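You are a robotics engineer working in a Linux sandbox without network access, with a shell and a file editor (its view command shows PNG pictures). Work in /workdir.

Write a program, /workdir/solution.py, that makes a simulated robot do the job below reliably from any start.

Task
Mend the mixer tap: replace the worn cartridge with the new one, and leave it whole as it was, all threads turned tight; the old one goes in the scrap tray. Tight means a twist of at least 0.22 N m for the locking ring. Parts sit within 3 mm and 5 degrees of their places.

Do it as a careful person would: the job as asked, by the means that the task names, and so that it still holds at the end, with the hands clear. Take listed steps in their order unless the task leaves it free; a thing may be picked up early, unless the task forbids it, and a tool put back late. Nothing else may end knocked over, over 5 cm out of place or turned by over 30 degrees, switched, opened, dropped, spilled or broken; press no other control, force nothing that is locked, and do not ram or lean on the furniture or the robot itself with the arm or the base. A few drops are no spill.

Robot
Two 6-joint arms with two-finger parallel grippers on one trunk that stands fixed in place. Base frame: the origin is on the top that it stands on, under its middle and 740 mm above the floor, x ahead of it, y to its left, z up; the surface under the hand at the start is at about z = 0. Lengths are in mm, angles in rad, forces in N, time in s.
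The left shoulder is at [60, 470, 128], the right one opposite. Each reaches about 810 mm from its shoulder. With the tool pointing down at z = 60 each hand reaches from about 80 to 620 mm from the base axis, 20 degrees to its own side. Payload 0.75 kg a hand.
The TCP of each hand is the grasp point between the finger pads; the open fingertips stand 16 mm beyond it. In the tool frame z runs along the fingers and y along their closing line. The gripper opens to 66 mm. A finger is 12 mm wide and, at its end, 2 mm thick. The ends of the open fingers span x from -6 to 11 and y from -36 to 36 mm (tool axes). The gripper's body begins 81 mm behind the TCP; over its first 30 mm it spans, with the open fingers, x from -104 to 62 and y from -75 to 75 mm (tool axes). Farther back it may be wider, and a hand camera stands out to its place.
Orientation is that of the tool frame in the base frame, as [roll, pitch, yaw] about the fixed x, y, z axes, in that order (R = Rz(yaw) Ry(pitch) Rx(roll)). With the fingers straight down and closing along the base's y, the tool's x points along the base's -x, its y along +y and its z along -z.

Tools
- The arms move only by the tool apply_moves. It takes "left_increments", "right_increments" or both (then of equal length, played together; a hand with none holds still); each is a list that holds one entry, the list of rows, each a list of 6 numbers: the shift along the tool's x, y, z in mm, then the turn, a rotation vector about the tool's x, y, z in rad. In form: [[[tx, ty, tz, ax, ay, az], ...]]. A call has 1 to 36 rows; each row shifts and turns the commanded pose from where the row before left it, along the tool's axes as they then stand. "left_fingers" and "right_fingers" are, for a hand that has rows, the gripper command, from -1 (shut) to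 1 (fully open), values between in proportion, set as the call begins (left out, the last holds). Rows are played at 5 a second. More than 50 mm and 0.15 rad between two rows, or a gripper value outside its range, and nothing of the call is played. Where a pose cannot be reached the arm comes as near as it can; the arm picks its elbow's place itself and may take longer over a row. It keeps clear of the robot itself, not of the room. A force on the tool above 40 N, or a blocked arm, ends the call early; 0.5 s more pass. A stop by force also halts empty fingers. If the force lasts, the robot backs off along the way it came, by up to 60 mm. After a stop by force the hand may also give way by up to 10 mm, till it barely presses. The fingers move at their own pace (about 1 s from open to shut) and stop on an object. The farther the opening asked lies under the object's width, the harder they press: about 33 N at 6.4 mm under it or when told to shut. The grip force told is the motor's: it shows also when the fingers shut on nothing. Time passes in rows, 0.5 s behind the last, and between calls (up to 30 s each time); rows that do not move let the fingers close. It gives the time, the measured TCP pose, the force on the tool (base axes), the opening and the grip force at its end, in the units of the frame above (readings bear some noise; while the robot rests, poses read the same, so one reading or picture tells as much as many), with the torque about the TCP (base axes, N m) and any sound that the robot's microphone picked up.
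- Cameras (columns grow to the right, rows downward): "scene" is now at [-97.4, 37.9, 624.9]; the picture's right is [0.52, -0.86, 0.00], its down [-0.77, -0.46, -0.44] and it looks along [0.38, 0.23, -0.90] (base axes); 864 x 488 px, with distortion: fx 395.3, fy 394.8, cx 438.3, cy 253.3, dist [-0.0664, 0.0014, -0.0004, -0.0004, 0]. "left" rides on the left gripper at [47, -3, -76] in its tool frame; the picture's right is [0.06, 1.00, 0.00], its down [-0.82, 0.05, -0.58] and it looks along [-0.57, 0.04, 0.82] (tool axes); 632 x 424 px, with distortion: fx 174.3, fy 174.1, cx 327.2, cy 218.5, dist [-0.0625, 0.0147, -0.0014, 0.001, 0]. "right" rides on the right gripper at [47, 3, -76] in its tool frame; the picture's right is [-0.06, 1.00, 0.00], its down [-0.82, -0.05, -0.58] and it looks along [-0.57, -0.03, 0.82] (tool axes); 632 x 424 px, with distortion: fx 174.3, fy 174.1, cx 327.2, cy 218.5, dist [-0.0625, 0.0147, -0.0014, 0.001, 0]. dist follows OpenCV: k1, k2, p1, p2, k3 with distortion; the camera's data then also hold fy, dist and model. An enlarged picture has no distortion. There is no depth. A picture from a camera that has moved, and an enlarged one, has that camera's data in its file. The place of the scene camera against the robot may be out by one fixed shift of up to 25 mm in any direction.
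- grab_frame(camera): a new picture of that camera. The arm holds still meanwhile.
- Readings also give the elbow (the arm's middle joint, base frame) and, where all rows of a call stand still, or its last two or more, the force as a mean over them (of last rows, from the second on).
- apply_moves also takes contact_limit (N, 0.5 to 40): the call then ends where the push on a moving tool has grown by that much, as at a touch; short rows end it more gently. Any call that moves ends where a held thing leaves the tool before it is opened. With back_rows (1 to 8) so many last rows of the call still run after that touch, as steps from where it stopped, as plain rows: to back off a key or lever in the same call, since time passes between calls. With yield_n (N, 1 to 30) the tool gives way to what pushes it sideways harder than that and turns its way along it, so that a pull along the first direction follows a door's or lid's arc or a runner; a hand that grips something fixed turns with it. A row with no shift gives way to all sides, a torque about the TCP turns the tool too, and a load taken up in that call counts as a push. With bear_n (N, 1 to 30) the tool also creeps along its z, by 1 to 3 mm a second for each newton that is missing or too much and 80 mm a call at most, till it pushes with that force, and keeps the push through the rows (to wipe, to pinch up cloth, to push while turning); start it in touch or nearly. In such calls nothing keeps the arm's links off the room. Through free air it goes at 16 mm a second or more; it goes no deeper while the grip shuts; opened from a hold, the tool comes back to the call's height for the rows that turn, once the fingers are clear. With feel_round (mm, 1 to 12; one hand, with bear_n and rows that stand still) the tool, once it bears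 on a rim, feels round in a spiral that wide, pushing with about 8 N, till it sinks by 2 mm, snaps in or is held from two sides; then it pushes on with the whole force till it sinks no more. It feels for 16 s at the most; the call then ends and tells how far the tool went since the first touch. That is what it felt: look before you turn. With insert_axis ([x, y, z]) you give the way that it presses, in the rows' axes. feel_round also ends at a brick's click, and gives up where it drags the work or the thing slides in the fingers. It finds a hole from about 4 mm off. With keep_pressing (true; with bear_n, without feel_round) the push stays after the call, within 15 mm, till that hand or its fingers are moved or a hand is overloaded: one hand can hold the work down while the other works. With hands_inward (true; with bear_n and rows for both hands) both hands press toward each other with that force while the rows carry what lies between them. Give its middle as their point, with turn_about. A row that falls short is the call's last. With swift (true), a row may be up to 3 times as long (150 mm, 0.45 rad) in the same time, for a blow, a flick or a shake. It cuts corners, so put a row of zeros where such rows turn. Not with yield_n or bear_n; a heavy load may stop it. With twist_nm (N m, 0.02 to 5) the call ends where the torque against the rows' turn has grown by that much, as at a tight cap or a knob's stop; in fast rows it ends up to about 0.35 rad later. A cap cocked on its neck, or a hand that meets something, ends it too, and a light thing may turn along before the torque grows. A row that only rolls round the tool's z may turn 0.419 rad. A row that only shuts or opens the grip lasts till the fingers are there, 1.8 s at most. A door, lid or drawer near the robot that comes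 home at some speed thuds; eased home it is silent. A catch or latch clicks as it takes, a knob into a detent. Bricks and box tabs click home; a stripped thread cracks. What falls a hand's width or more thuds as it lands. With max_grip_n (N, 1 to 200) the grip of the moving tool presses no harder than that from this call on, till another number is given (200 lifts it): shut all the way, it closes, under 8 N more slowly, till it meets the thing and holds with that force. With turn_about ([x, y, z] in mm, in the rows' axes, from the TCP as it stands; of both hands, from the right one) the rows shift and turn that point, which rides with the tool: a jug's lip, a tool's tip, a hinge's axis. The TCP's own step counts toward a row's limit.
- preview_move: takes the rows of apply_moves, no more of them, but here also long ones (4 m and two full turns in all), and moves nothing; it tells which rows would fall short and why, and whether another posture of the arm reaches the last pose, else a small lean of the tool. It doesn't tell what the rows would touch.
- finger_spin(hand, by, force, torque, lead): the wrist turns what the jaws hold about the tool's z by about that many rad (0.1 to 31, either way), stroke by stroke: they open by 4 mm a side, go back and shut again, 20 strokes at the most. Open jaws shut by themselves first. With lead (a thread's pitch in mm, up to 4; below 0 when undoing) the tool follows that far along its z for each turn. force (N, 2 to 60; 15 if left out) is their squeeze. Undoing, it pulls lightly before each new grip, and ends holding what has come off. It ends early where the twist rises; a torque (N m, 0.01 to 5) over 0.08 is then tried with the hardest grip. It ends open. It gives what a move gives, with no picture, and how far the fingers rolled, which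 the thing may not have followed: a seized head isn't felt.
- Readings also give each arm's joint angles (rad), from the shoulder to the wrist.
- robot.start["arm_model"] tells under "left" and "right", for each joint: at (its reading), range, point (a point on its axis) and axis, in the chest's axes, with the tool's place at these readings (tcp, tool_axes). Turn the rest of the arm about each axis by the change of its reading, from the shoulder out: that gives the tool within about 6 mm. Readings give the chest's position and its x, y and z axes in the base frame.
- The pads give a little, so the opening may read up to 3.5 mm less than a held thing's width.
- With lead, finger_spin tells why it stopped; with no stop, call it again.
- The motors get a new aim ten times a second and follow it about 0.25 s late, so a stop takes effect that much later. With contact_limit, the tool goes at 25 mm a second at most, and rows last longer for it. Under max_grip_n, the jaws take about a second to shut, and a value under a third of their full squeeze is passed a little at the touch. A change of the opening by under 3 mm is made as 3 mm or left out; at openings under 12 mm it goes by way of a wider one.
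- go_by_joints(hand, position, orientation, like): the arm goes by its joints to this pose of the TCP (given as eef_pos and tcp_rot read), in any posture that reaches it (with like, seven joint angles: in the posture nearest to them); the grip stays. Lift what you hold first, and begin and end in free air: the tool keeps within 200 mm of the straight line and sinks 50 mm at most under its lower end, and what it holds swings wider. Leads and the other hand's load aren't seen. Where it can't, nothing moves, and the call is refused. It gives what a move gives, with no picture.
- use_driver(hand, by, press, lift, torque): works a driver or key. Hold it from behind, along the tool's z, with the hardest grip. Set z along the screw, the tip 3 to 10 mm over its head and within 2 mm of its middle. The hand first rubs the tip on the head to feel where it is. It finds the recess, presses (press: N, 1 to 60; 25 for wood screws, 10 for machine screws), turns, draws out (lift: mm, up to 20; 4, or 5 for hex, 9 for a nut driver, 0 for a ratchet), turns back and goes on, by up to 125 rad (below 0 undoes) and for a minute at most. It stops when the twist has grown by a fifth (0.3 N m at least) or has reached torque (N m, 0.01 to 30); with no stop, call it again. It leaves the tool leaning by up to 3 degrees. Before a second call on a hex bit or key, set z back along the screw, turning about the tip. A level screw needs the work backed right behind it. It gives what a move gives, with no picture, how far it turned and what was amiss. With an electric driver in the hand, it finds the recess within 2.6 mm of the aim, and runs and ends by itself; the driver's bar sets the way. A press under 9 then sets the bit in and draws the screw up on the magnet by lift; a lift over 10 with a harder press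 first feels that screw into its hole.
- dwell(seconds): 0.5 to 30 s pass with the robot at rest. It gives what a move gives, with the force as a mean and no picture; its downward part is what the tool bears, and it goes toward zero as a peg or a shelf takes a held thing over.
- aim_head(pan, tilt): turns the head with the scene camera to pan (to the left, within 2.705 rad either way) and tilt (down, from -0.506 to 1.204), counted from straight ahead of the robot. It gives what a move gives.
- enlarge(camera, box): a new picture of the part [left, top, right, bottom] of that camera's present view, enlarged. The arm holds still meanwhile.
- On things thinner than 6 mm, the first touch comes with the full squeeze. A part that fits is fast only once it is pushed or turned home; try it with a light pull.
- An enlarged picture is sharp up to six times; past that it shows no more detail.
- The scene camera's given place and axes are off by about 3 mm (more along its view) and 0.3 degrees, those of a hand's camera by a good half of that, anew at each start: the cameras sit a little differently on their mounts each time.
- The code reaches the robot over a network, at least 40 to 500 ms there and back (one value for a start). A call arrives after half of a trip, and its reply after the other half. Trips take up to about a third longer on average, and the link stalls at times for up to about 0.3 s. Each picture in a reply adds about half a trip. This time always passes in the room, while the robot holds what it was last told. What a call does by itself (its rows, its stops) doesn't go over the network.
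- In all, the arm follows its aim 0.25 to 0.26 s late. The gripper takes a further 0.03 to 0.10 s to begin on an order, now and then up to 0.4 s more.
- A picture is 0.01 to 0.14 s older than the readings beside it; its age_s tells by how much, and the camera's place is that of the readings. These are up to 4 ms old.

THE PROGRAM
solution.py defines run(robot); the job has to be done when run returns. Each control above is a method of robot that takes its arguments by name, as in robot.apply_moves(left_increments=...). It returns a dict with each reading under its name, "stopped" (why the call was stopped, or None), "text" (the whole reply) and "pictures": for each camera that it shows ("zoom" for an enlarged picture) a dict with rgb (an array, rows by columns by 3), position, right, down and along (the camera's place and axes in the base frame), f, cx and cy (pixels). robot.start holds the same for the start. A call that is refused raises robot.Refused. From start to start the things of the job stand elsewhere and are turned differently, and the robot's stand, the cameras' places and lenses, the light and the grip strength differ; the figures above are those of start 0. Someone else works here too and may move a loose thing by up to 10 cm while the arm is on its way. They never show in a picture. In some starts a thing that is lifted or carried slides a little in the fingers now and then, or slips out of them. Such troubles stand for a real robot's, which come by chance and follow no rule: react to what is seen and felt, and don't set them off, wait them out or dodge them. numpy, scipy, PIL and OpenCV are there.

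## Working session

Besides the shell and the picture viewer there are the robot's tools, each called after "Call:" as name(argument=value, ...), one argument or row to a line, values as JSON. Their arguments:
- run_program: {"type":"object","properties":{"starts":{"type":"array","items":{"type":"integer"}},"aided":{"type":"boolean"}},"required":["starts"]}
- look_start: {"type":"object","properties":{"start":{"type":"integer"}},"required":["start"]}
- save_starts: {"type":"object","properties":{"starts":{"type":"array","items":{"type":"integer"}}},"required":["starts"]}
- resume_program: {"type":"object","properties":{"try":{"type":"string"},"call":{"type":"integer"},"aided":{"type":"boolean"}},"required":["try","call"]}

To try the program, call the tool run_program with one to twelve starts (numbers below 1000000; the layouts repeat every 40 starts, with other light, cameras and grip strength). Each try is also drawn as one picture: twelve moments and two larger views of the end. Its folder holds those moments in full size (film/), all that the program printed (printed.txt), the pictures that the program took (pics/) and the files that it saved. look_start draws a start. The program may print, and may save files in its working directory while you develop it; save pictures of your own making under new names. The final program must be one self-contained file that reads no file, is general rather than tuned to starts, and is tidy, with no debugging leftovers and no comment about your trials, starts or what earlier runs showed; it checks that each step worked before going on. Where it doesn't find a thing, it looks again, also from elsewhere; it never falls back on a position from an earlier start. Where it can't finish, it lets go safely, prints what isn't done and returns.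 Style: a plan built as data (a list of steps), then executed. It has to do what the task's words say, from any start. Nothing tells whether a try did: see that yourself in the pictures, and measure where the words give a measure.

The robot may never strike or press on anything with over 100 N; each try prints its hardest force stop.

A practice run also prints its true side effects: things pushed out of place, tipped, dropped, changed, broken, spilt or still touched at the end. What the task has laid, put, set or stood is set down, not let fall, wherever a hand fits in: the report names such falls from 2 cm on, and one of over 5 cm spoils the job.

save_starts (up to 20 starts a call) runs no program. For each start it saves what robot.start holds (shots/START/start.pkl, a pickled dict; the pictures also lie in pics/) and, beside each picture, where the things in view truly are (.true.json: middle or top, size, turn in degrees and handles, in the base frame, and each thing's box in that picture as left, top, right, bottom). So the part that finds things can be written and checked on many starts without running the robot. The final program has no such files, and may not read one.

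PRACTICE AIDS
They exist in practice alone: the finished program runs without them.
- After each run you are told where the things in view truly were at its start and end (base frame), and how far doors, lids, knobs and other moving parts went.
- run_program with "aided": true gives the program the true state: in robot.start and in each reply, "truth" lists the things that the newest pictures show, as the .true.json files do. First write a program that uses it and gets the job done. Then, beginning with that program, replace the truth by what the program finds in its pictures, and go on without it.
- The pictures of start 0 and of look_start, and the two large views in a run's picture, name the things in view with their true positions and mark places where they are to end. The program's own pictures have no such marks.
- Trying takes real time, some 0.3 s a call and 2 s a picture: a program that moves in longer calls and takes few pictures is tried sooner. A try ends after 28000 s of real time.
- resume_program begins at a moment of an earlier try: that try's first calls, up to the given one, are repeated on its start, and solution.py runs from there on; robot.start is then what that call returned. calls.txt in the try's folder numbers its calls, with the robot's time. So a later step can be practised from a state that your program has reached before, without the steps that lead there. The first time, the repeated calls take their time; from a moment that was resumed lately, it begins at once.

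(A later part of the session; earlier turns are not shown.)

```bash
cd /workdir; cat src/57_parts* src/58_match* src/59_fallen* src/60_table*
```

```text
# ---------------------------------------------------------------- the parts

STEEPEST = 0.72                     # the slant of the tool when it puts a part down


class Part:
    """A part of the tap: where it sits, how it looks and how it is held.

    seat is the height of its foot on the tap and clear the lift that frees it from there.
    grip is the height at which it is held, and width what the fingers then read.
    drums are its solid pieces, rims and corners its round and straight edges, flanks the drums whose sides stand out
    against the ground, and faces circles on it with the colour they have.
    Once it has fallen over, it shows its sides and under_rims too, and its cores have their colours from wherever
    they are seen. It is then held at one of its waists, clear of its spurs.
    """

    tilt_cost = 150                 # room, in mm per rad, that has to be gained by a slanting grip
    grip_yaws = np.radians(np.arange(0, 360, 15))
    corners, flanks, spurs = NO_EDGES, [], np.zeros((0, 4))
    attitudes = turns(range(0, 360, 10), [0], range(0, 181, 15))

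    def __init__(self, name):
        self.name = name
        self.trunk = self.bounds(np.eye(4), 0.4)
        self.hull = np.vstack([self.trunk, self.spurs[:, :3]])
        self.balls = balls([0, 0, self.radius / 2], [0, 0, max(self.height - self.radius, self.radius / 2)], self.radius + 2)

    def grip_at(self, pose, yaw, tilt=0.0):
        """The tool's pose for holding the part where it stands; yaw is counted from the part's own."""
        return pose @ pointing_down([0, 0, self.grip], yaw) @ frame([0, 0, 0], rotation([0, tilt, 0]))

    def contour(self, eye):
        """The edges that the part may show to an eye on any side of it."""
        return joined(self.rims, self.under_rims, flank_lines(eye, self.sides))

    def lowest(self, poses, perched=False):
        """The height of the part's lowest point. Of a part that is perched on the tap, the spurs may hang lower."""
        return (poses[..., 2, :3] @ (self.trunk if perched else self.hull).T).min(-1) + poses[..., 2, 3]

    def alike(self, attitudes, attitude):
        """Whether the part looks about the same in each of some attitudes as in another one."""
        return length((attitudes - attitude) @ [0, 0, 1]) < 0.6

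    def landing(self, held):
        """The attitude in which the part, held like this, is put down: on its foot, leaning if need be, on its side or top."""
        fingers = held[2, :3]
        slant = np.arccos(np.clip(-fingers[2], -1, 1))
        lean = np.pi if slant > 2.45 else np.pi / 2 if slant > STEEPEST + 0.36 else max(slant - STEEPEST, 0)
        pose = frame([0, 0, 0], rotation(unit(np.cross(fingers, [0, 0, -1])) * lean))
        return raised(pose, -self.lowest(pose)) if lean else pose

    def tinted(self, view, pose):
        """Whether what stands at this pose has the part's tint, where a part of the same shape has another."""
        return True

    def blindness(self, yaw):
        """From 0 to 1, how badly the hand camera sees which way the part is turned in such a grip."""
        return 0.0

    def above(self, grip, gap):
        """The tool drawn back from a grip till the fingertips are that far over the part."""
        return backed(grip, self.height - self.grip + FINGERTIP + gap)

    def bounds(self, pose, margin):
        """Points round the part, for enlarging a picture."""
        return placed(pose, np.vstack([around([0, 0, z], radius + margin) for radius, *ends in self.drums for z in ends]))


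class Lever(Part):
    seat, height, radius, clear = 155, 45, 22.5, 34
    grip, width, opening, grip_yaws = 23, 43.2, 64, [np.pi, 0]
    drums = [(20.3, 0, 34.9)]
    rims = circles((20.6, 35))
    corners = lines(0.65, *([[x, side * y, 36.1] for x, y in [(-3.05, 0.3), (3.05, 0.3), (3.05, 5), (-3.05, 5), (-3.05, 0.3)]]
                          for side in (1, -1)))
    faces = {"grey": [(10, 35), (17, 35)]}
    middle, waists, sides = [25, 0, 25], [8, 12, 17], [(22.2, 0, 16), (21.3, 16, 33)]
    under_rims = circles((22.5, 0), (12.5, -0.2))
    arm = np.array([[22, 0, 29], [98, 0, 42.5]])
    cores = {"grey": np.vstack([circles((9, 10), (9, 25))[0][::4], np.linspace(*arm, 16)])}
    spurs = np.vstack([balls(*(arm + [0, 5, 0]), 3), balls(*(arm - [0, 5, 0]), 3)])
    attitudes = np.vstack([turns(range(0, 360, 6), [-35, 3, 40], range(0, 360, 45)), turns(range(0, 360, 8), [65], [-30, 0, 30])])

    def __init__(self, name):
        super().__init__(name)
        self.balls = np.vstack([self.balls, balls([20, 0, 32], [92, 0, 40], 11)])

    def alike(self, attitudes, attitude):
        return super().alike(attitudes, attitude) & (length((attitudes - attitude) @ [1, 0, 0]) < 0.25)

    def contour(self, eye):
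        aside = np.sign(np.cross(self.arm[1] - self.arm[0], eye - self.arm[0])) * [0, 7.5, 2.5]
        tip = self.arm[1] + [aside, -aside]
        return joined(super().contour(eye), lines(1.6, self.arm + aside, self.arm - aside), lines(0.6, tip))


class Ring(Part):
    seat, height, radius, clear = 129, 25, 26.6, 60
    grip, width, opening = 21.5, 52, 66
    drums = [(26.3, 0, 22.6)]
    rims = circles((26.6, 0), (26.6, 22.7), (24.1, 25.2), (12.5, 25.2))
    faces = {"brass": [(18, 25.2), (25.4, 24), (26.6, 12)]}
    middle, waists, sides = [0, 0, 12.5], [7, 12, 17], [(26.6, 0, 22.7)]
    under_rims = circles((22.3, -0.2))
    cores = {"brass": circles((23, 12))[0][::4]}


class Cartridge(Part):
    seat, height, radius, clear = 112, 68, 20.5, 44
    grip, width, opening, tilt_cost = 60, 20.5, 40, 25
    drums = [(17.2, 0, 36.9), (10.7, 37, 48.9), (4.7, 49, 66.4)]
    flanks = [(17.5, 14, 36), (4.9, 51, 66)]
    middle, waists, sides = [0, 0, 30], [22, 51], [(17.5, 1, 37), (11.05, 38, 49), (4.9, 50, 66)]
    under_rims = circles((17, 0))
    attitudes = turns(range(0, 360, 10), [0], range(0, 121, 15))
    corners = lines(0.6, *([[x, side * y, 28] for x, y in [(-3.5, 17.4), (-3.5, 20.75), (3.5, 20.75), (3.5, 17.4)]]
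                         for side in (1, -1)))

    def __init__(self, name, colour, band):
        super().__init__(name)
        self.rims = circles((17.5, band), (17.5, 37), (16.5, 38), (11.05, 38), (11.05, 49), (10, 50),
                               (4.9, 50), (4.9, 66.5), (3.5, 68))
        self.faces = {colour: [(14, 38)], "brass": [(3.5, 54), (3.5, 61), (3.5, 67)]}
        self.cores = {colour: circles((9, 25))[0][::4], "brass": np.linspace([0, 0, 56], [0, 0, 66], 6)}

    def tinted(self, view, pose):
        shoulder = circles((14, 38))[0]
        shoulder = shoulder[~hidden(shoulder, (inverse(pose) @ view.pose)[:3, 3], self.drums)]
        tint = np.nanmedian(view.read(view.colours.redness + view.colours.yellowness, placed(pose, shoulder)))
        return tint < -0.55 if "blue" in self.faces else tint > -0.45

    def blindness(self, yaw):
        return np.cos(yaw) ** 2


MARK = np.array([[0, 0, HUB_TOP - Lever.seat]])
LEVER, RING = Lever("lever"), Ring("locking ring")
WORN, NEW = Cartridge("worn cartridge", "not_blue", 1), Cartridge("new cartridge", "blue", 12.5)


# ---------------------------------------------------------------- finding parts in pictures

GOOD_FIT = 0.58                     # the share of a part's outline that has to show in a picture


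def nudged(pose, values):
    """A pose shifted and turned along its own axes."""
    return pose @ frame(values[:3], rotation(values[3:]))


def moved(pose, shifts, turns, pivot):
    """Copies of a pose, each turned about a point and shifted."""
    poses = np.tile(pose, (len(shifts), 1, 1))
    turns = Rotation.from_rotvec(turns).as_matrix()
    poses[:, :3, :3] = turns @ pose[:3, :3]
    poses[:, :3, 3] = pivot + turns @ (pose[:3, 3] - pivot) + shifts
    return poses


def batches(poses):
    return np.array_split(poses, len(poses) // 1000 + 1)


class Match:
    """Lays the outline of a part over a picture."""

    def __init__(self, view, part):
        self.view, self.part = view, part
        self.mark = None            # the pixels of the lever's hot and cold mark
        self.slopes = {}
        log = np.log(view.rgb.astype(np.float32) + 12)
        self.channels = [log[..., 1], 1.5 * (log[..., 0] - log[..., 1]), 1.5 * (log[..., 1] - log[..., 2])]

    def grain(self, pose):
        """The size of a pixel at the part."""
        return length(placed(pose, [0, 0, self.part.height / 2]) - self.view.pose[:3, 3]) / self.view.focal[0]

    def _facing(self, pose, edges):
        """Those of the points, with their directions, that the part itself does not hide."""
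        clear = ~hidden(edges[0], (inverse(pose) @ self.view.pose)[:3, 3], self.part.drums)
        return edges[0][clear], edges[1][clear]

    def _round_edges(self, pose):
        return joined(self.part.rims, flank_lines((inverse(pose) @ self.view.pose)[:3, 3], self.part.flanks))

    def _visible(self, pose, edges):
        points, tangents = self._facing(pose, edges)
        clear = self.view.read(self.view.covered, placed(pose, points)) == 0
        return points[clear], tangents[clear]

    def _steps(self, blur):
        """The squares and the product of the picture's slopes along its rows and columns."""
        blur = max(1.0, round(2 * blur) / 2)
        if blur not in self.slopes:
            smooth = [cv2.GaussianBlur(channel, (0, 0), blur) for channel in self.channels]
            down, right = np.array([np.gradient(channel) for channel in smooth]).transpose(1, 0, 2, 3) * 2.5 * blur
            steps = self.slopes[blur] = np.dstack([(right * right).sum(0), (right * down).sum(0), (down * down).sum(0)])
            steps[self.view.covered > 0] = steps[[0, -1]] = steps[:, [0, -1]] = 0
        return self.slopes[blur]

    def _worth(self, steps, points, tangents):
        """For each point, from -1 to 1, how well the picture shows an edge that runs its way."""
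        pixels = self.view.pixels(points)
        x, y = np.moveaxis(unit(self.view.pixels(points + 0.1 * tangents) - pixels), -1, 0)
        column, row = np.moveaxis(np.clip(pixels.round().astype(int), 0, self.view.size - 1), -1, 0)
        xx, xy, yy = np.moveaxis(steps[row, column], -1, 0)
        across, along = np.sqrt(np.abs([xx * y * y - 2 * xy * x * y + yy * x * x, xx * x * x + 2 * xy * x * y + yy * y * y]))
        return (across - along) / (across + along + 0.15)

    def roundness(self, pose, poses, step):
        """How well the round edges fit at each of these poses, which lie near pose and about step apart."""
        points, tangents = (values[::3] for values in self._facing(pose, self._round_edges(pose)))
        steps = self._steps(0.5 * step / self.grain(pose))
        worth = self._worth(steps, each_placed(poses, points), tangents @ poses[:, :3, :3].swapaxes(1, 2))
        return worth.sum(1) / max(len(points), 1)

    def likeness(self, pose, poses):
        """For each of these poses near pose, the share of the part's least fitting face that has its colour."""
        eye, shares = (inverse(pose) @ self.view.pose)[:3, 3], []
        for colour, sizes in self.part.faces.items():
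            points = circles(*sizes)[0][::4]
            points = points[~hidden(points, eye, [drum for drum in self.part.drums if drum[1] > sizes[0][1] - 2])]
            pixels = self.view.pixels(each_placed(poses, points))
            open_to_view = sample(self.view.covered, pixels) == 0
            right = open_to_view & (sample(getattr(self.view.colours, colour), pixels) > 0.5)
            shares.append(right.sum(1) / np.maximum(open_to_view.sum(1), 0.3 * len(points)))
        return np.min(shares, axis=0)

    def fits(self, pose, poses, step):
        """How well the part fits at each of these poses, which lie near pose and about step apart."""
        scores = self.roundness(pose, poses, step) + 0.4 * self.likeness(pose, poses)
        if self.mark is None:
            return scores
        off = length(self.view.pixels(each_placed(poses, MARK))[:, 0] - self.mark.mean(0))
        return scores - 0.2 * off * self.grain(pose) / step

    def best_place(self, pose, axes, reaches):
        """The pose at which the round edges fit best, searched from coarse to fine.

        The reaches are: along the first and the second of the axes, along the line of sight, and round the second axis.
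        """
        middle, units = placed(pose, [0, 0, 0.7 * self.part.height]), np.array([1, 1, 2.5, 0.035])
        ways = np.array([axes[:3, 0], axes[:3, 1], unit(middle - self.view.pose[:3, 3])])
        values = lattice(*(span(reach, 2) for reach in reaches / units))
        for step in (2, 1, 0.5):
            poses = moved(pose, (values * units)[:, :3] @ ways, (values * units)[:, 3:] * ways[1], middle)
            scores = np.concatenate([self.fits(pose, batch, step) for batch in batches(poses)])
            near = lattice(*([-0.5, 0, 0.5] if reach else [0] for reach in reaches)) * step
            values = np.unique((values[np.argsort(-scores)[:50], None] + near).reshape(-1, 4), axis=0)
        return poses[scores.argmax()]

    def improved(self, pose, turn):
        """How well the part fits after a random search round a pose, with about this turn per mm, and its pose then."""
        chance = np.random.default_rng(0)
        for step in np.repeat([2, 1.2, 0.7], 3):
            middle, noise = placed(pose, self.part.middle), chance.normal(0, step, (300, 7)) * chance.random((300, 1))
            poses = moved(pose, noise[:, :3] + 3 * noise[:, 6:] * unit(middle - self.view.pose[:3, 3]), noise[:, 3:6] * turn, middle)
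            scores = self.fits(pose, poses, step)
            pose = poses[scores.argmax()]
        return scores.max(), pose

    def best_turn(self, pose, reach, doubt=0.0):
        """The pose turned about its axis so that the straight edges fit best."""
        if self.mark is not None:
            seen = mark_pose(self.view, self.mark, placed(pose, MARK)[0, 2])
            return pose @ upright([0, 0, 0], yaw_of(seen) - yaw_of(pose))
        steps, best = self._steps(0.25 / self.grain(pose)), (-np.inf, pose)
        for yaw in span(reach, 0.02) if len(self.part.corners[0]) else []:
            turned = pose @ upright([0, 0, 0], yaw)
            points, tangents = self._visible(turned, self.part.corners)
            worth = self._worth(steps, placed(turned, points), tangents @ turned[:3, :3].T).sum() / np.sqrt(len(points) + 10)
            best = max(best, (worth - doubt * abs(yaw), turned), key=lambda option: option[0])
        return best[1]

    def refine(self, pose, spread):
        """The pose that fits best, about spread away along the part's axes, and the share of the outline that it explains."""
        def misses(values):
            return edges.misses(inverse(nudged(pose, values)) @ self.view.pose)

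        values = np.zeros(6)
        outline = joined(self._round_edges(pose), self.part.corners)
        for reach in np.maximum(np.array([1.0, 0.6, 0.4]) / self.grain(pose), 2).round():
            points, tangents = self._visible(nudged(pose, values), outline)
            if len(points) < 50:
                return pose, 0.0
            edges = Edges(self.view, inverse(nudged(pose, values)) @ self.view.pose, points, tangents, self.channels, reach, 0.06)
            values = robust_fit(misses, values, np.array(spread, float), reach / 3)
        return nudged(pose, values), np.sum(np.abs(misses(values)) < max(1.0, 0.25 / self.grain(pose))) / len(points)

    def candidates(self, near, reach, count):
        """The places within reach of a pose that look most like the part standing there."""
        step = max(2.5, 2 * self.grain(near))
        shifts = lattice(span(reach, step), span(reach, step), [0])
        poses = moved(near, shifts, 0 * shifts, 0)
        scores = np.concatenate([self.likeness(near, batch) + 1.5 * self.roundness(near, batch, step) for batch in batches(poses)])
        for _ in range(count):
            best = poses[scores.argmax()]
            scores[length(poses[:, :3, 3] - best[:3, 3]) < 25] = -np.inf
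            yield best

    def standing(self, pose, reach, rise, lean=0.01):
        """The part's pose if it stands upright within reach of this one and within rise of its height; else None."""
        if self.part is LEVER:
            top = placed(pose, MARK)[0]
            self.mark = find_mark(self.view, top, reach + rise + 15)
            if self.mark is None:
                return None
            pose, reach = frame(mark_pose(self.view, self.mark, top[2])[:3, 3] - top) @ pose, 1
        pose = self.best_place(pose, np.eye(4), [reach, reach, 1.2 * rise, 0])
        if lean > 0.03:
            pose = self.improved(pose, lean)[1]
        pose, share = self.refine(self.best_turn(pose, np.pi / 2), [3, 3, 3, lean, lean, 0.1])
        return pose if share > GOOD_FIT and pose[2, 2] > 0.98 and self.part.tinted(self.view, pose) else None

    def in_fingers(self, tool, held):
        """The part's pose if the fingers hold it about like this; it may have slid and swung between them."""
        pose = tool @ held
        if self.part is LEVER:
            self.mark = find_mark(self.view, placed(pose, MARK)[0], 25)
        poses = [pose, self.best_place(pose, tool, [14, 2, 15, 0.36])]
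        turn = 0.3 * (self.part.blindness(yaw_of(held)) < 0.7)
        fits = [self.refine(self.best_turn(pose, turn, 5), [3, 3, 3, 0.03, 0.03, 0.05]) for pose in poses]
        pose, share = max(fits, key=lambda fit: fit[1])
        return pose if share > GOOD_FIT else None


FALLEN_FIT = 0.33
MIDDLE = 18.0                       # about how high the middle of a fallen part lies


def is_perched(place):
    return place[2] > BLOCK_TOP + 60


class FallenMatch(Match):
    """Lays the outline of a part that may lie any way up over a picture. It lies on the floor under a place, give or take some slack."""

    def __init__(self, view, part, place, slack):
        super().__init__(view, part)
        self.place, self.slack = place, slack

    def _over_floor(self, poses):
        return self.part.lowest(poses, is_perched(self.place)) - self.place[2] + MIDDLE

    def _contour(self, pose):
        return (values[::3] for values in self._facing(pose, self.part.contour((inverse(pose) @ self.view.pose)[:3, 3])))

    def colouring(self, poses):
        """For each pose, the share of the least fitting of the part's cores that has its colour."""
        cells = {colour: np.clip(self.view.pixels(each_placed(poses, points)).astype(int), 0, self.view.size - 1)
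                 for colour, points in self.part.cores.items()}
        return np.min([getattr(self.view.colours, colour)[at[..., 1], at[..., 0]].mean(1) for colour, at in cells.items()], axis=0)

    def fits(self, pose, poses, step):
        points, tangents = self._contour(pose)
        steps = self._steps(0.5 * step / self.grain(pose))
        worth = self._worth(steps, each_placed(poses, points), tangents @ poses[:, :3, :3].swapaxes(1, 2))
        astray = np.maximum(np.abs(self._over_floor(poses)) - self.slack, 0)
        return worth.mean(1) + 0.2 * self.colouring(poses) - 0.05 * astray

    def guesses(self, reach):
        """For each attitude, the pose with the part's middle within reach of the place that fits best, and a score for it."""
        view, grain = self.view, self.grain(frame(self.place))
        xx, xy, yy = np.moveaxis(self._steps(1.2 / grain), -1, 0)
        margin = int(reach / grain) + 1
        edges = np.pad(np.complex64((yy - xx - 2j * xy) / (xx + yy + 0.01)), margin)    # with twice their direction as phase
        shifts, stride = (lattice(span(reach, 2), span(reach, 2)) / grain).astype(int), [1, edges.shape[1]]
        for axes in self.part.attitudes:
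            pose = frame(self.place - axes @ self.part.middle, axes)
            pose = raised(pose, -self._over_floor(pose))
            middle, (points, tangents) = placed(pose, self.part.middle), self._contour(pose)
            pixels = view.pixels(placed(pose, points))
            along = np.complex64(unit(view.pixels(placed(pose, points + 0.1 * tangents)) - pixels) @ [1, -1j])
            cells = (np.clip(pixels.round().astype(int), 0, view.size - 1) + margin) @ stride
            worth = (edges.take(cells + (shifts @ stride)[:, None]) @ along ** 2).real
            pose = frame(view.on_level(view.pixels(middle) + shifts[worth.argmax()], middle[2])[0] - middle) @ pose
            yield pose, worth.max() / len(points) + 0.3 * self.colouring(pose[None])[0]


class Sighting:
    """What pictures from several sides show of a part that lies any way up near a place."""

    def __init__(self, part, place, slack):
        self.part, self.place, self.slack = part, place, slack
        self.matches, self.guesses = [], []
        self.score = self.pose = None

    def add(self, hand, reach):
        """Take a picture, in which the part's middle lies within reach of the place."""
        view = hand.look(around(self.place, reach + 30 + self.part.middle[0]))
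        self.matches.append(FallenMatch(view, self.part, self.place, self.slack))
        self.guesses.append(list(zip(*self.matches[-1].guesses(reach))))

    def _fit(self, number):
        """How well all the pictures agree on one of the guessed attitudes, and the pose; its place is that in the last picture."""
        worths, poses = zip(*(match.improved(poses[number], 0.04) for match, (poses, _) in zip(self.matches, self.guesses)))
        middles = each_placed(np.array(poses), np.array([self.part.middle]))[:, 0]
        axes = Rotation.from_matrix(np.array(poses)[:, :3, :3]).mean().as_matrix()
        scatter, height = length(middles - middles.mean(0)).max(), middles[-1, 2] - self.place[2]
        doubt = 0.02 * max(scatter - 4, 0) + 0.003 * height + 0.005 * self.slack
        return np.mean(worths) - doubt, frame(middles[-1] - axes @ self.part.middle, axes)

    def settle(self):
        """Find the pose that fits all the pictures best. False if none fits well."""
        scores, fits = np.sum([scores for _, scores in self.guesses], axis=0), []
        while len(fits) < 5 and scores.max() > -np.inf:
            fits.append(self._fit(scores.argmax()))
            scores[self.part.alike(self.part.attitudes, self.part.attitudes[scores.argmax()])] = -np.inf
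        self.score, self.pose = max(fits, key=lambda fit: fit[0])
        return self.score > FALLEN_FIT and (self.pose[2, 2] < 0.9 or self.part.tinted(self.matches[-1].view, self.pose))


# ---------------------------------------------------------------- keeping clear

TAP_BALLS = np.vstack([balls([0, 0, 60], [0, 0, 165], 26), balls([0, 0, 75], [192, 0, 124], 12),
                       balls([192, 0, 124], [192, 0, 102], 11)]
                      + [balls([-65, y, 20], [65, y, 20], 26) for y in range(-55, 56, 22)])
POST_BALLS = np.vstack([balls([0, 0, 0], [0, 0, 35], 45), balls([0, 0, 40], [-160, 0, 560], 30)])
TRAY = np.array([70.0, 50.0])       # half sizes
TRAY_FLOOR, TRAY_RIM = 4.0, 24.0
RIM_BALLS = np.vstack([balls([*TRAY * [x, y], 15], [*TRAY * [-y, x], 15], 6) for x, y in product((1, -1), (1, -1))])


def clearance(tool, opening, obstacles):
    """The least gap between the obstacles and the hand, on its way along its axis to this pose."""
    x, y, z = placed(inverse(tool), obstacles[:, :3]).T
    back = np.clip(FINGERTIP - z, 0, 97)
    fingers = [np.maximum(-2 - 0.17 * back - x, x - 9 - 0.21 * back), np.abs(y) - opening / 2 - 3 - 0.41 * back, z - FINGERTIP]
    body = [np.maximum(-104 - x, x - 62), np.abs(y) - 75, z + 81]
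    camera = [np.abs(x - 47) - 20, np.abs(y) - 22, z + 58]
    boxes = np.array([fingers, body, camera]).transpose(0, 2, 1)
    return (length(np.maximum(boxes, 0)) + np.minimum(boxes.max(2), 0) - obstacles[:, 3]).min()


def hand_height(tool):
    """How high the lowest point of the open hand is."""
    return placed(tool, np.vstack([lattice([-2, 9], [-36, 36], [FINGERTIP]), lattice([-108, 66], [-79, 79], [-78])]))[:, 2].min()


def rod_clearance(middle, direction, radius, obstacles):
    """The least gap between the obstacles and a thing that is drawn away in this direction."""
    offsets = obstacles[:, :3] - middle
    return (length(offsets - np.maximum(offsets @ direction, 0)[:, None] * direction) - obstacles[:, 3] - radius).min()


class Table:
    """Where the table top is bare, and how high the unknown things on it may stand."""

    def __init__(self, views, tap, hands):
        self.plan, self.bare, self.first = Plan([250, 0], 650, 5, 0), 0, views
        self.update(views)
        low = cv2.dilate(self._seen(views, "red", "blue"), np.ones((7, 7)))
        near_tap = np.all(np.abs(placed(inverse(tap), self.plan.points)[..., :2]) < BLOCK + 30, axis=2)
        regions = cv2.connectedComponents(low | (self.bare > 0) | near_tap)[1]
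        unknown = (regions != regions[near_tap][0]).astype(np.uint8)
        unknown = cv2.morphologyEx(unknown, cv2.MORPH_CLOSE, cv2.getStructuringElement(cv2.MORPH_ELLIPSE, (17, 17)))
        self.open = cv2.dilate(unknown, np.ones((3, 3))) == 0
        height = np.minimum(2.75 * cv2.distanceTransform(unknown, cv2.DIST_L2, 5) * self.plan.cell, 270)
        slopes = (height > 40) & (cv2.erode(height, np.ones((5, 5))) < 270)
        tops = np.dstack([self.plan.points[..., :2], height, np.full(height.shape, 4.0)])
        self.fixed = np.vstack([tops[::2, ::2][slopes[::2, ::2]], POST_BALLS, balls_at(tap, TAP_BALLS)])
        arms = np.min([hand.distance(self.plan.points) for hand in hands], axis=0) < 190
        self.from_tall = cv2.distanceTransform(((height < 200) | arms).astype(np.uint8), cv2.DIST_L2, 5) * self.plan.cell

    def _seen(self, views, *colours):
        """Where one of the pictures shows one of these colours."""
        maps = [self.plan.map(view, getattr(view.colours, colour)) for view, colour in product(views, colours)]
        return (np.max(maps, axis=0) > 0.5).astype(np.uint8)

    def update(self, views):
        """Take in new pictures. Where an arm hides the table, what was seen before holds."""
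        arm = cv2.dilate(cv2.erode(self._seen(views, "dark", "grey"), np.ones((13, 13))), np.ones((25, 25)))
        bare = self._seen(views, "bare") | arm & (self.bare > 0)
        self.bare = cv2.distanceTransform(cv2.morphologyEx(bare, cv2.MORPH_CLOSE, np.ones((5, 5))), cv2.DIST_L2, 5) * self.plan.cell

    def newcomers(self, views):
        """The places at which new pictures show something small that the first ones did not."""
        changed = False
        for view, first in zip(views, self.first):
            now, before = (np.dstack([each.read(image, self.plan.points) for image in each.colours.tones]) for each in (view, first))
            open_to_view = self.open & (view.read(view.covered | view.colours.red, self.plan.points) == 0)
            changed |= (length(now - before) > 0.3) & (length(now) > 0.3) & open_to_view
        for patch in blobs(cv2.morphologyEx(changed.astype(np.uint8), cv2.MORPH_OPEN, np.ones((3, 3))), 12):
            places = self.plan.points[0, 0] + self.plan.cell * np.pad(patch, [(0, 0), (0, 1)])
            while 12 <= len(places) < 600:
                distances = length(places - places[:, None])
                densest = np.exp(-(distances / 25) ** 2).sum(1).argmax()
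                yield places[densest]
                places = places[distances[densest] > 55]

    def room(self, places):
        """How far these places are from the nearest spot that is not bare table."""
        return self.plan.read(self.bare, places)

    def hurdle(self, places):
        """How much higher than usual the hand has to pass these places."""
        return np.clip(2.4 * (168 - self.plan.read(self.from_tall, places)), 0, 105)


def find_tray(view, near, reach):
    """The pose of the red tray within reach of a pose, or None. The picture may show only a part of it."""
    red = (view.colours.redness > 0.27) & (view.colours.yellowness < 0.12) & (view.covered == 0)
    for blob in blobs(red, 150)[:4]:
        plan = Plan(np.median(view.on_level(blob[::7], TRAY_RIM), axis=0), 170, 3, TRAY_RIM)
        votes = plan.map(view, (1.0 - view.covered) * (2.0 * red - 1))
        pose, _ = plan.best_rectangle(votes, -0.6 * votes, TRAY, 15, np.radians(np.arange(0, 180, 5)))
        inside = votes[np.all(np.abs(placed(inverse(pose), plan.points)[..., :2]) < TRAY, axis=2)]
        if np.sum(inside > 0) > 0.8 * max(np.sum(inside != 0), 0.3 * len(inside)) and length((pose - near)[:2, 3]) < reach:
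            return at_height(pose, TRAY_FLOOR)
    return None
```

```bash
cd /workdir; sed -n 1,360p src/70_job.py
```

```text
# ---------------------------------------------------------------- the job

TILTS = [0.0, 0.17, -0.17, 0.34, -0.34, 0.5, -0.5]
PITCH = 2.0 / (2 * np.pi)           # of the ring's thread, per rad
THREAD = 6.0                        # the ring's way from the start of the thread to its seat
STROKE = 2.7                        # the last joint turns this far to either side on the ring
TIGHT = 0.48                        # N m as read: 0.22, the wrist's own friction and a margin


def best_first(options):
    """The things in pairs of a score and a thing, from the highest score down."""
    return [thing for _, thing in sorted(options, key=lambda option: -option[0])]


class Job:
    def __init__(self, robot):
        self.head = Head(robot)
        self.hands = [Hand(robot, side) for side in ("left", "right")]
        self.hands[0].other, self.hands[1].other = self.hands[::-1]
        self.hand = None            # the one that works at the tap
        self.tap = self.table = self.tray = None
        self.places = {}            # where the parts that are off the tap were last seen
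        self.fallen = set()         # those of them that may not stand on their feet

    def seat(self, part):
        return raised(self.tap, part.seat)

    def lose(self, part, pose):
        """Note that a part has fallen from about this pose."""
        self.places[part] = upright([*pose[:2, 3], 0])
        self.fallen.add(part)

    # -- looking

    def spot(self, eye, part, near, reach):
        """The pose of a part that stands within reach of a place, as one camera sees it from where it is; or None."""
        rise, lean = (9, 0.01) if eye is self.hand else (24, 0.05)
        whole = eye.look() if reach > 150 else eye.look(part.bounds(near, reach))
        for guess in Match(whole, part).candidates(near, reach, 3):
            pose = Match(eye.look(part.bounds(guess, 25)), part).standing(guess, 8, rise, lean)
            if pose is not None:
                return pose
        return None

    def over(self, hand, place, wrists, back=0):
        """Poses that the hand can go to, with its last joint at these angles, to look down on a place from about that far back."""
        for wrist in wrists:
            options = []
            for distance, berth in product((back, 0), (165, 210)):
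                toward = placed(upright(place, hand.yaw_for(place, wrist)), [distance, 0, 0])[:2] - hand.chain.shoulder
                near = hand.chain.shoulder + unit(toward) * np.clip(length(toward), 250, 520)
                near = POST + unit(near - POST) * max(length(near - POST), berth)
                if hand.distance(near) < 560:
                    height = max(TRAVEL + self.table.hurdle(near), place[2] + 62)
                    options.append(pointing_down([*near, height], hand.yaw_for(near, wrist)))
            options.sort(key=lambda tool: tool[2, 3] > TRAVEL + 40)
            yield from islice((tool for tool in options if clearance(tool, 66, self.table.fixed) > 10 and hand.way_to(tool)), 1)

    def lookouts(self, hand, part):
        """Poses of the hand from which a part may be seen, each with a place and a reach to search."""
        if part in self.places:
            near = self.places[part]
            for grip in islice(self.grips(hand, part, near), 1):
                yield backed(grip, TRAVEL - 20 - grip[2, 3]), near, 125
        seen = self.spot(self.head, part, self.tap, 450)
        places = [pose[:3, 3] for pose in (seen, self.places.get(part)) if pose is not None]
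        for place in places + [self.tap[:3, 3], *around(self.tap[:3, 3], 200)[::2]]:
            for tool in self.over(hand, place, (np.pi - 0.3, 1, -1)):
                yield tool, upright([*place[:2], 0]), 220

    def search(self, hand, part):
        for tool, near, reach in self.lookouts(hand, part):
            hand.travel(tool, TRAVEL)
            pose = self.spot(hand, part, near, reach)
            if pose is not None:
                self.places[part] = pose if hand is self.hand or near[2, 3] > 20 else hand.level_by(pose)
                return
        self.fallen.add(part)
        raise Trouble("the %s is not to be found" % part.name)

    def see_on_tap(self, part, wrist=None):
        """The pose of a part on the tap in the frame of its seat, or None. With a wrist angle, the hand goes there first."""
        hand, seat = self.hand, self.seat(part)
        for change in (0, 1.0):
            if wrist is not None or change:
                wrist = hand.angles[5] if wrist is None else wrist
                tool = part.grip_at(seat, self.yaw_on_tap(wrist - change * np.sign(wrist + 0.01)))
                hand.travel(part.above(tool, 12), TRAVEL if length((hand.tool - seat)[:2, 3]) > 15 else 0)
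            pose = Match(hand.look(part.bounds(raised(seat, 8), 18)), part).standing(raised(seat, 9), 3, 15)
            if pose is not None:
                return inverse(seat) @ pose
        return None

    def is_on_tap(self, part):
        """Whether a part is on the tap. If it left the fingers there, this is looked at."""
        if part not in self.places:
            return True
        if self.hand.part is part or length((self.places[part] - self.tap)[:2, 3]) > 40:
            return False
        self.use(self.hand)
        self.hand.fingers(part.opening)
        self.hand.travel(pointing_down([*self.tap[:2, 3], TRAVEL + 5], self.hand.yaw_for(self.tap[:2, 3], 0)), TRAVEL)
        if self.see_on_tap(part) is None:
            return False
        del self.places[part]
        self.fallen.discard(part)
        return True

    def is_seated(self, part, play):
        """Whether a part is seen on the tap, the right way round and no more than play over its seat."""
        seen = self.see_on_tap(part, None if length((self.hand.tool - self.tap)[:2, 3]) < 15 else 0)
        if seen is None:
            self.lose(part, self.tap)
            return False
        return seen[2, 3] < play and (part is not LEVER or abs(yaw_of(seen)) < 0.065)

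    def check_hold(self, hand):
        """Measure how the part lies in the fingers now. False if that cannot be seen."""
        part = hand.part
        for margin in (12, 30):
            pose = Match(hand.look(part.bounds(hand.tool @ hand.held, margin)), part).in_fingers(hand.tool, hand.held)
            if pose is not None:
                hand.held = inverse(hand.tool) @ pose
                return True
            hand.feel_hold()
        return False

    def see_tray(self, views):
        for view in views:
            tray = find_tray(view, self.tap, 600) if self.tray is None else find_tray(view, self.tray, 160)
            if tray is not None:
                self.tray = tray
                return True
        return False

    def see_tray_under(self, hand):
        view = hand.look()
        if hand.part is not None:
            view.cover(balls_at(hand.tool @ hand.held, hand.part.balls))
        return self.see_tray([view])

    # -- choosing

    def obstacles(self, but):
        loose = [balls_at(pose, part.balls) for part, pose in self.places.items() if part is not but]
        return np.vstack([self.table.fixed, *loose])

    def grips(self, hand, part, pose):
        """The tool poses in which the hand can take a part from where it stands, the best first."""
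        obstacles, found = self.obstacles(part), []
        obstacles = obstacles[(length(obstacles[:, :2] - pose[:2, 3]) < 260) & (obstacles[:, 2] > pose[2, 3] - 15)]
        obstacles = np.vstack([obstacles, [0, 0, -1e3, 0]])
        for tilt in TILTS:
            for yaw in part.grip_yaws:
                grip = part.grip_at(pose, yaw, tilt)
                gap = min(clearance(grip, part.opening, obstacles), 22,
                          10 + rod_clearance(placed(pose, [0, 0, 2 * part.radius]), -grip[:3, 2], part.radius, obstacles))
                wrist = wrapped(yaw_of(grip) - hand.yaw_for(grip[:2, 3], 0))
                if gap > 0 and abs(wrist) < 2.95:
                    found.append((gap - part.tilt_cost * abs(tilt) - abs(wrist) - 6 * part.blindness(yaw), grip))
        return (grip for grip in best_first(found) if hand.gets_to(grip))

    def can_take(self, hand, part):
        self.use(hand)
        return next(self.grips(hand, part, self.places[part]), None) is not None

    def parking(self, part, hands):
        """Free places on the table that these hands reach, the best first."""
        self.table.update(self.head.survey())
        obstacles, nearest = (self.obstacles(None), 300) if part in self.fallen else (self.obstacles(part), 220)
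        places = self.table.plan.points[::4, ::4].reshape(-1, 3)
        room = np.minimum(self.table.room(places), cKDTree(obstacles[:, :2]).query(places[:, :2])[0] - 25)
        score = np.minimum(room, 95) - 0.1 * length(places - self.tap[:3, 3]) - 0.3 * np.maximum(200 - length(places[:, :2] - POST), 0)
        score -= 0.5 * self.table.hurdle(places) + 0.2 * self.table.hurdle((places + self.tap[:3, 3]) / 2)
        for distance in (hand.distance(places) for hand in hands):
            score -= 0.2 * np.maximum(distance - 430, 0) + np.maximum(nearest - distance, 0)
            score -= 1e3 * ((distance < 220) | (distance > 565) | (room < 45))
        return [places[k] for k in np.argsort(-score)[:60] if score[k] > -500]

    def tray_places(self):
        """Places on the tray's floor, from its middle outward."""
        return placed(self.tray, sorted(([x, y, 0] for x in span(30, 15) for y in span(12, 12)), key=length))

    def in_tray(self, place, margin):
        return self.tray is not None and bool(np.all(np.abs(placed(inverse(self.tray), place)[:2]) < TRAY - margin))

    def is_scrapped(self):
        return self.in_tray(placed(self.places[WORN], WORN.middle), 15)

    def stance(self, hand, part, held, places):
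        """The best pose for putting down a part, held like this, at the first of these places that has room for it."""
        obstacles, landing = self.obstacles(part), part.landing(held)
        nearest, lean = cKDTree(obstacles[:, :2]), lean_of(landing)
        for least, place in product((12, 3), places):
            found = []
            for wrist in np.arange(-2.4, 2.5, 0.4):
                pose = upright(place, hand.yaw_for(place, wrist) - yaw_of(landing @ inverse(held))) @ landing
                tool, own = pose @ inverse(held), balls_at(pose, part.balls)
                gap = min(clearance(tool, part.opening, obstacles), rod_clearance(place, [0, 0, 1], part.radius, obstacles) + 4, 40)
                if place[2] == 0:
                    gap = min(gap, (self.table.room(own) - own[:, 3]).min(), (nearest.query(own[:, :2])[0] - own[:, 3] - 25).min())
                if gap > least:
                    handy = pose[:2, 2] @ unit(hand.chain.shoulder - place[:2])     # lying with its top toward the arm
                    found.append((gap + 20 * handy - 2 * abs(wrist - hand.angles[5]) - abs(wrist), pose))
            lying = lean > 1 and least > 3      # it has to be taken up again, in a better grip
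            for pose in best_first(found)[:3 if lying else None]:
                if hand.gets_to(pose @ inverse(held)) and (not lying or self.fallen_grip(self.hand, part, pose, lean - 0.5) is not None):
                    return pose
        return None

    def yaw_on_tap(self, wrist):
        """The tool's yaw against the tap when the last joint stands at wrist."""
        return self.hand.yaw_for(self.tap[:2, 3], wrist) - yaw_of(self.tap)

    # -- handling

    def use(self, hand):
        """Get a hand ready for work: empty, with its camera measured and the other hand out of its way."""
        hand.other.withdraw()
        if hand.part is not None:
            self.put_aside(hand, [hand])
        if not hand.measured:
            Calibration(hand).add_fingers(hand.look(finger_edges(hand.width)[0]))

    def grasp(self, hand, part, pose, grip):
        """From just above a part at a pose, go down to a grip and shut the fingers."""
        hand.settle(part.above(grip, 8), 0.8)
        if hand.lower(grip, 4, slanting=True):
            if hand.tool[2, 3] > grip[2, 3] + 5:
                raise Trouble("the fingers met something at the %s" % part.name)
            grip = at_height(grip, hand.tool[2, 3] + 2)
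        for _ in range(4):
            hand.settle(grip, 0.8, 1.3)
            excess = hand.fingers(0) - part.width
            if abs(excess) < 2.5:
                hand.held = inverse(hand.tool) @ pose
                return
            if hand.width < 4:
                break
            hand.fingers(part.opening)
            grip = backed(grip, 2 * np.sign(excess))        # the parts are wider toward the foot
        raise Trouble("the fingers missed the %s" % part.name)

    def let_go(self, hand, part):
        hand.fingers(max(part.opening, hand.width + 20))
        hand.part = None
        hand.move(part.above(hand.tool, 12), 6)

    def carry(self, hand, pose):
        """Take the carried part to a pose, and see there how it lies in the fingers."""
        hand.travel(pose @ inverse(hand.held), TRAVEL + max(0, hand.held[2, 3] - 62))
        return self.check_hold(hand)

    def set_down(self, hand, pose):
        """Stand the carried part, which hangs over a pose, there."""
        part, doubt = hand.part, 24 if hand.part in self.fallen else 10
        hand.move(raised(pose, doubt + 2) @ inverse(hand.held), 6)
        hand.settle(raised(pose, doubt) @ inverse(hand.held), 1.5, 3)
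        if not hand.lower(raised(pose, -doubt - 2) @ inverse(hand.held), 2) or (hand.tool @ hand.held)[2, 3] > pose[2, 3] + doubt - 2:
            raise Trouble("the %s did not come down on its foot" % part.name)
        hand.press(0)
        self.places[part] = upright([*(hand.tool @ hand.held)[:2, 3], pose[2, 3]], yaw_of(hand.tool @ hand.held))
        self.let_go(hand, part)

    def put_aside(self, hand, hands):
        pose = self.stance(hand, hand.part, hand.held, self.parking(hand.part, hands))
        if pose is None:
            raise Trouble("there is no room for the %s" % hand.part.name)
        self.carry(hand, raised(pose, 30))
        self.set_down(hand, pose)

    def pick(self, hand, part):
        """Find a part and lift it. False if it has to be looked for again or stands out of this hand's reach."""
        self.use(hand)
        hand.fingers(part.opening)
        self.search(hand, part)
        pose = self.places[part]
        grip = next(self.grips(hand, part, pose), None)
        if grip is None:
            return False
        high = backed(grip, TRAVEL - 20 - grip[2, 3])
        hand.travel(high, 0 if length((high - hand.tool)[:2, 3]) < 20 else TRAVEL)
        hand.move(part.above(grip, 16))
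        seen = Match(hand.look(part.bounds(pose, 18)), part).standing(pose, 9, 6, 0.01 if hand is self.hand else 0.03)
        if seen is None:
            hand.move(high)
            return False
        self.places[part] = seen
        turn = wrapped(yaw_of(seen) - yaw_of(pose)) if part is LEVER else 0
        self.grasp(hand, part, seen, upright(seen[:3, 3], turn) @ frame(-pose[:3, 3]) @ grip)
        hand.part = part
        hand.move(backed(hand.tool, 8), 3)
        hand.move(backed(hand.tool, 30 if abs(grip[2, 2]) > 0.995 else 110))
        self.check_hold(hand)
        return True

    def fetch(self, hand, part):
        """Get a part into this hand from wherever it is, by way of the other hand if need be."""
        other = hand.other
        for _ in range(8):
            if hand.part is part:
                return
            if other.part is part:
                self.put_aside(other, self.hands)
            elif self.is_on_tap(part):
                self.take_off(part)
            elif part in self.fallen:
                self.stand_up(part)
            elif not self.can_take(hand, part) and self.can_take(other, part):
                self.pick(other, part)
            else:
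                self.pick(hand, part)
        raise Trouble("the %s cannot be picked up" % part.name)

    def grip_on_tap(self, part, wrist):
        """Take hold of a part on the tap, with the last joint as near to wrist as may be. Gives its height over its seat."""
        hand = self.hand
        self.use(hand)
        hand.fingers(part.opening)

        def wrist_for(yaw):
            """The wrist angle that suits the part when it is turned by yaw."""
            return wrist if part is RING else wrist + wrapped(yaw - self.yaw_on_tap(wrist), np.pi)

        seen = self.see_on_tap(part, wrist_for(0))
        if seen is None:
            raise Trouble("the %s is not to be seen on the tap" % part.name)
        pose = self.seat(part) @ upright([0, 0, seen[2, 3]], yaw_of(seen))
        grip = part.grip_at(at_height(self.tap, pose[2, 3]), self.yaw_on_tap(wrist_for(yaw_of(seen))))
        if length(difference(part.above(grip, 12), hand.tool)[3:]) > 0.1:
            hand.travel(part.above(grip, 12), 0)
        self.grasp(hand, part, pose, grip)
        return seen[2, 3]

    def take_new_hold(self, wrist, rise):
        """Open, swing the last joint round and take hold of the ring, which stands that far over its seat, again."""
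        hand, pose = self.hand, raised(self.seat(RING), rise)
        hand.press(0)
        hand.fingers(RING.opening)
        hand.roll(hand.angles[5] - wrist, pace=0.41)
        hand.settle(RING.grip_at(pose, self.yaw_on_tap(wrist)), 1.0, 2.0)
        if abs(hand.fingers(0) - RING.width) > 3:
            raise Trouble("the fingers missed the locking ring")
        hand.held = inverse(hand.tool) @ pose

    def pull_loose(self, part):
        hand = self.hand
        self.grip_on_tap(part, 0)
        level = hand.tool[2, 3]
        for force in np.arange(1, 30, 1.5):
            hand.press(-force)
            if hand.tool[2, 3] > level + 2.5:
                return
        raise Trouble("the %s does not come off" % part.name)

    def unscrew(self):
        hand = self.hand
        rise = self.grip_on_tap(RING, -STROKE)
        for _ in range(8):
            start = hand.angles[5]
```

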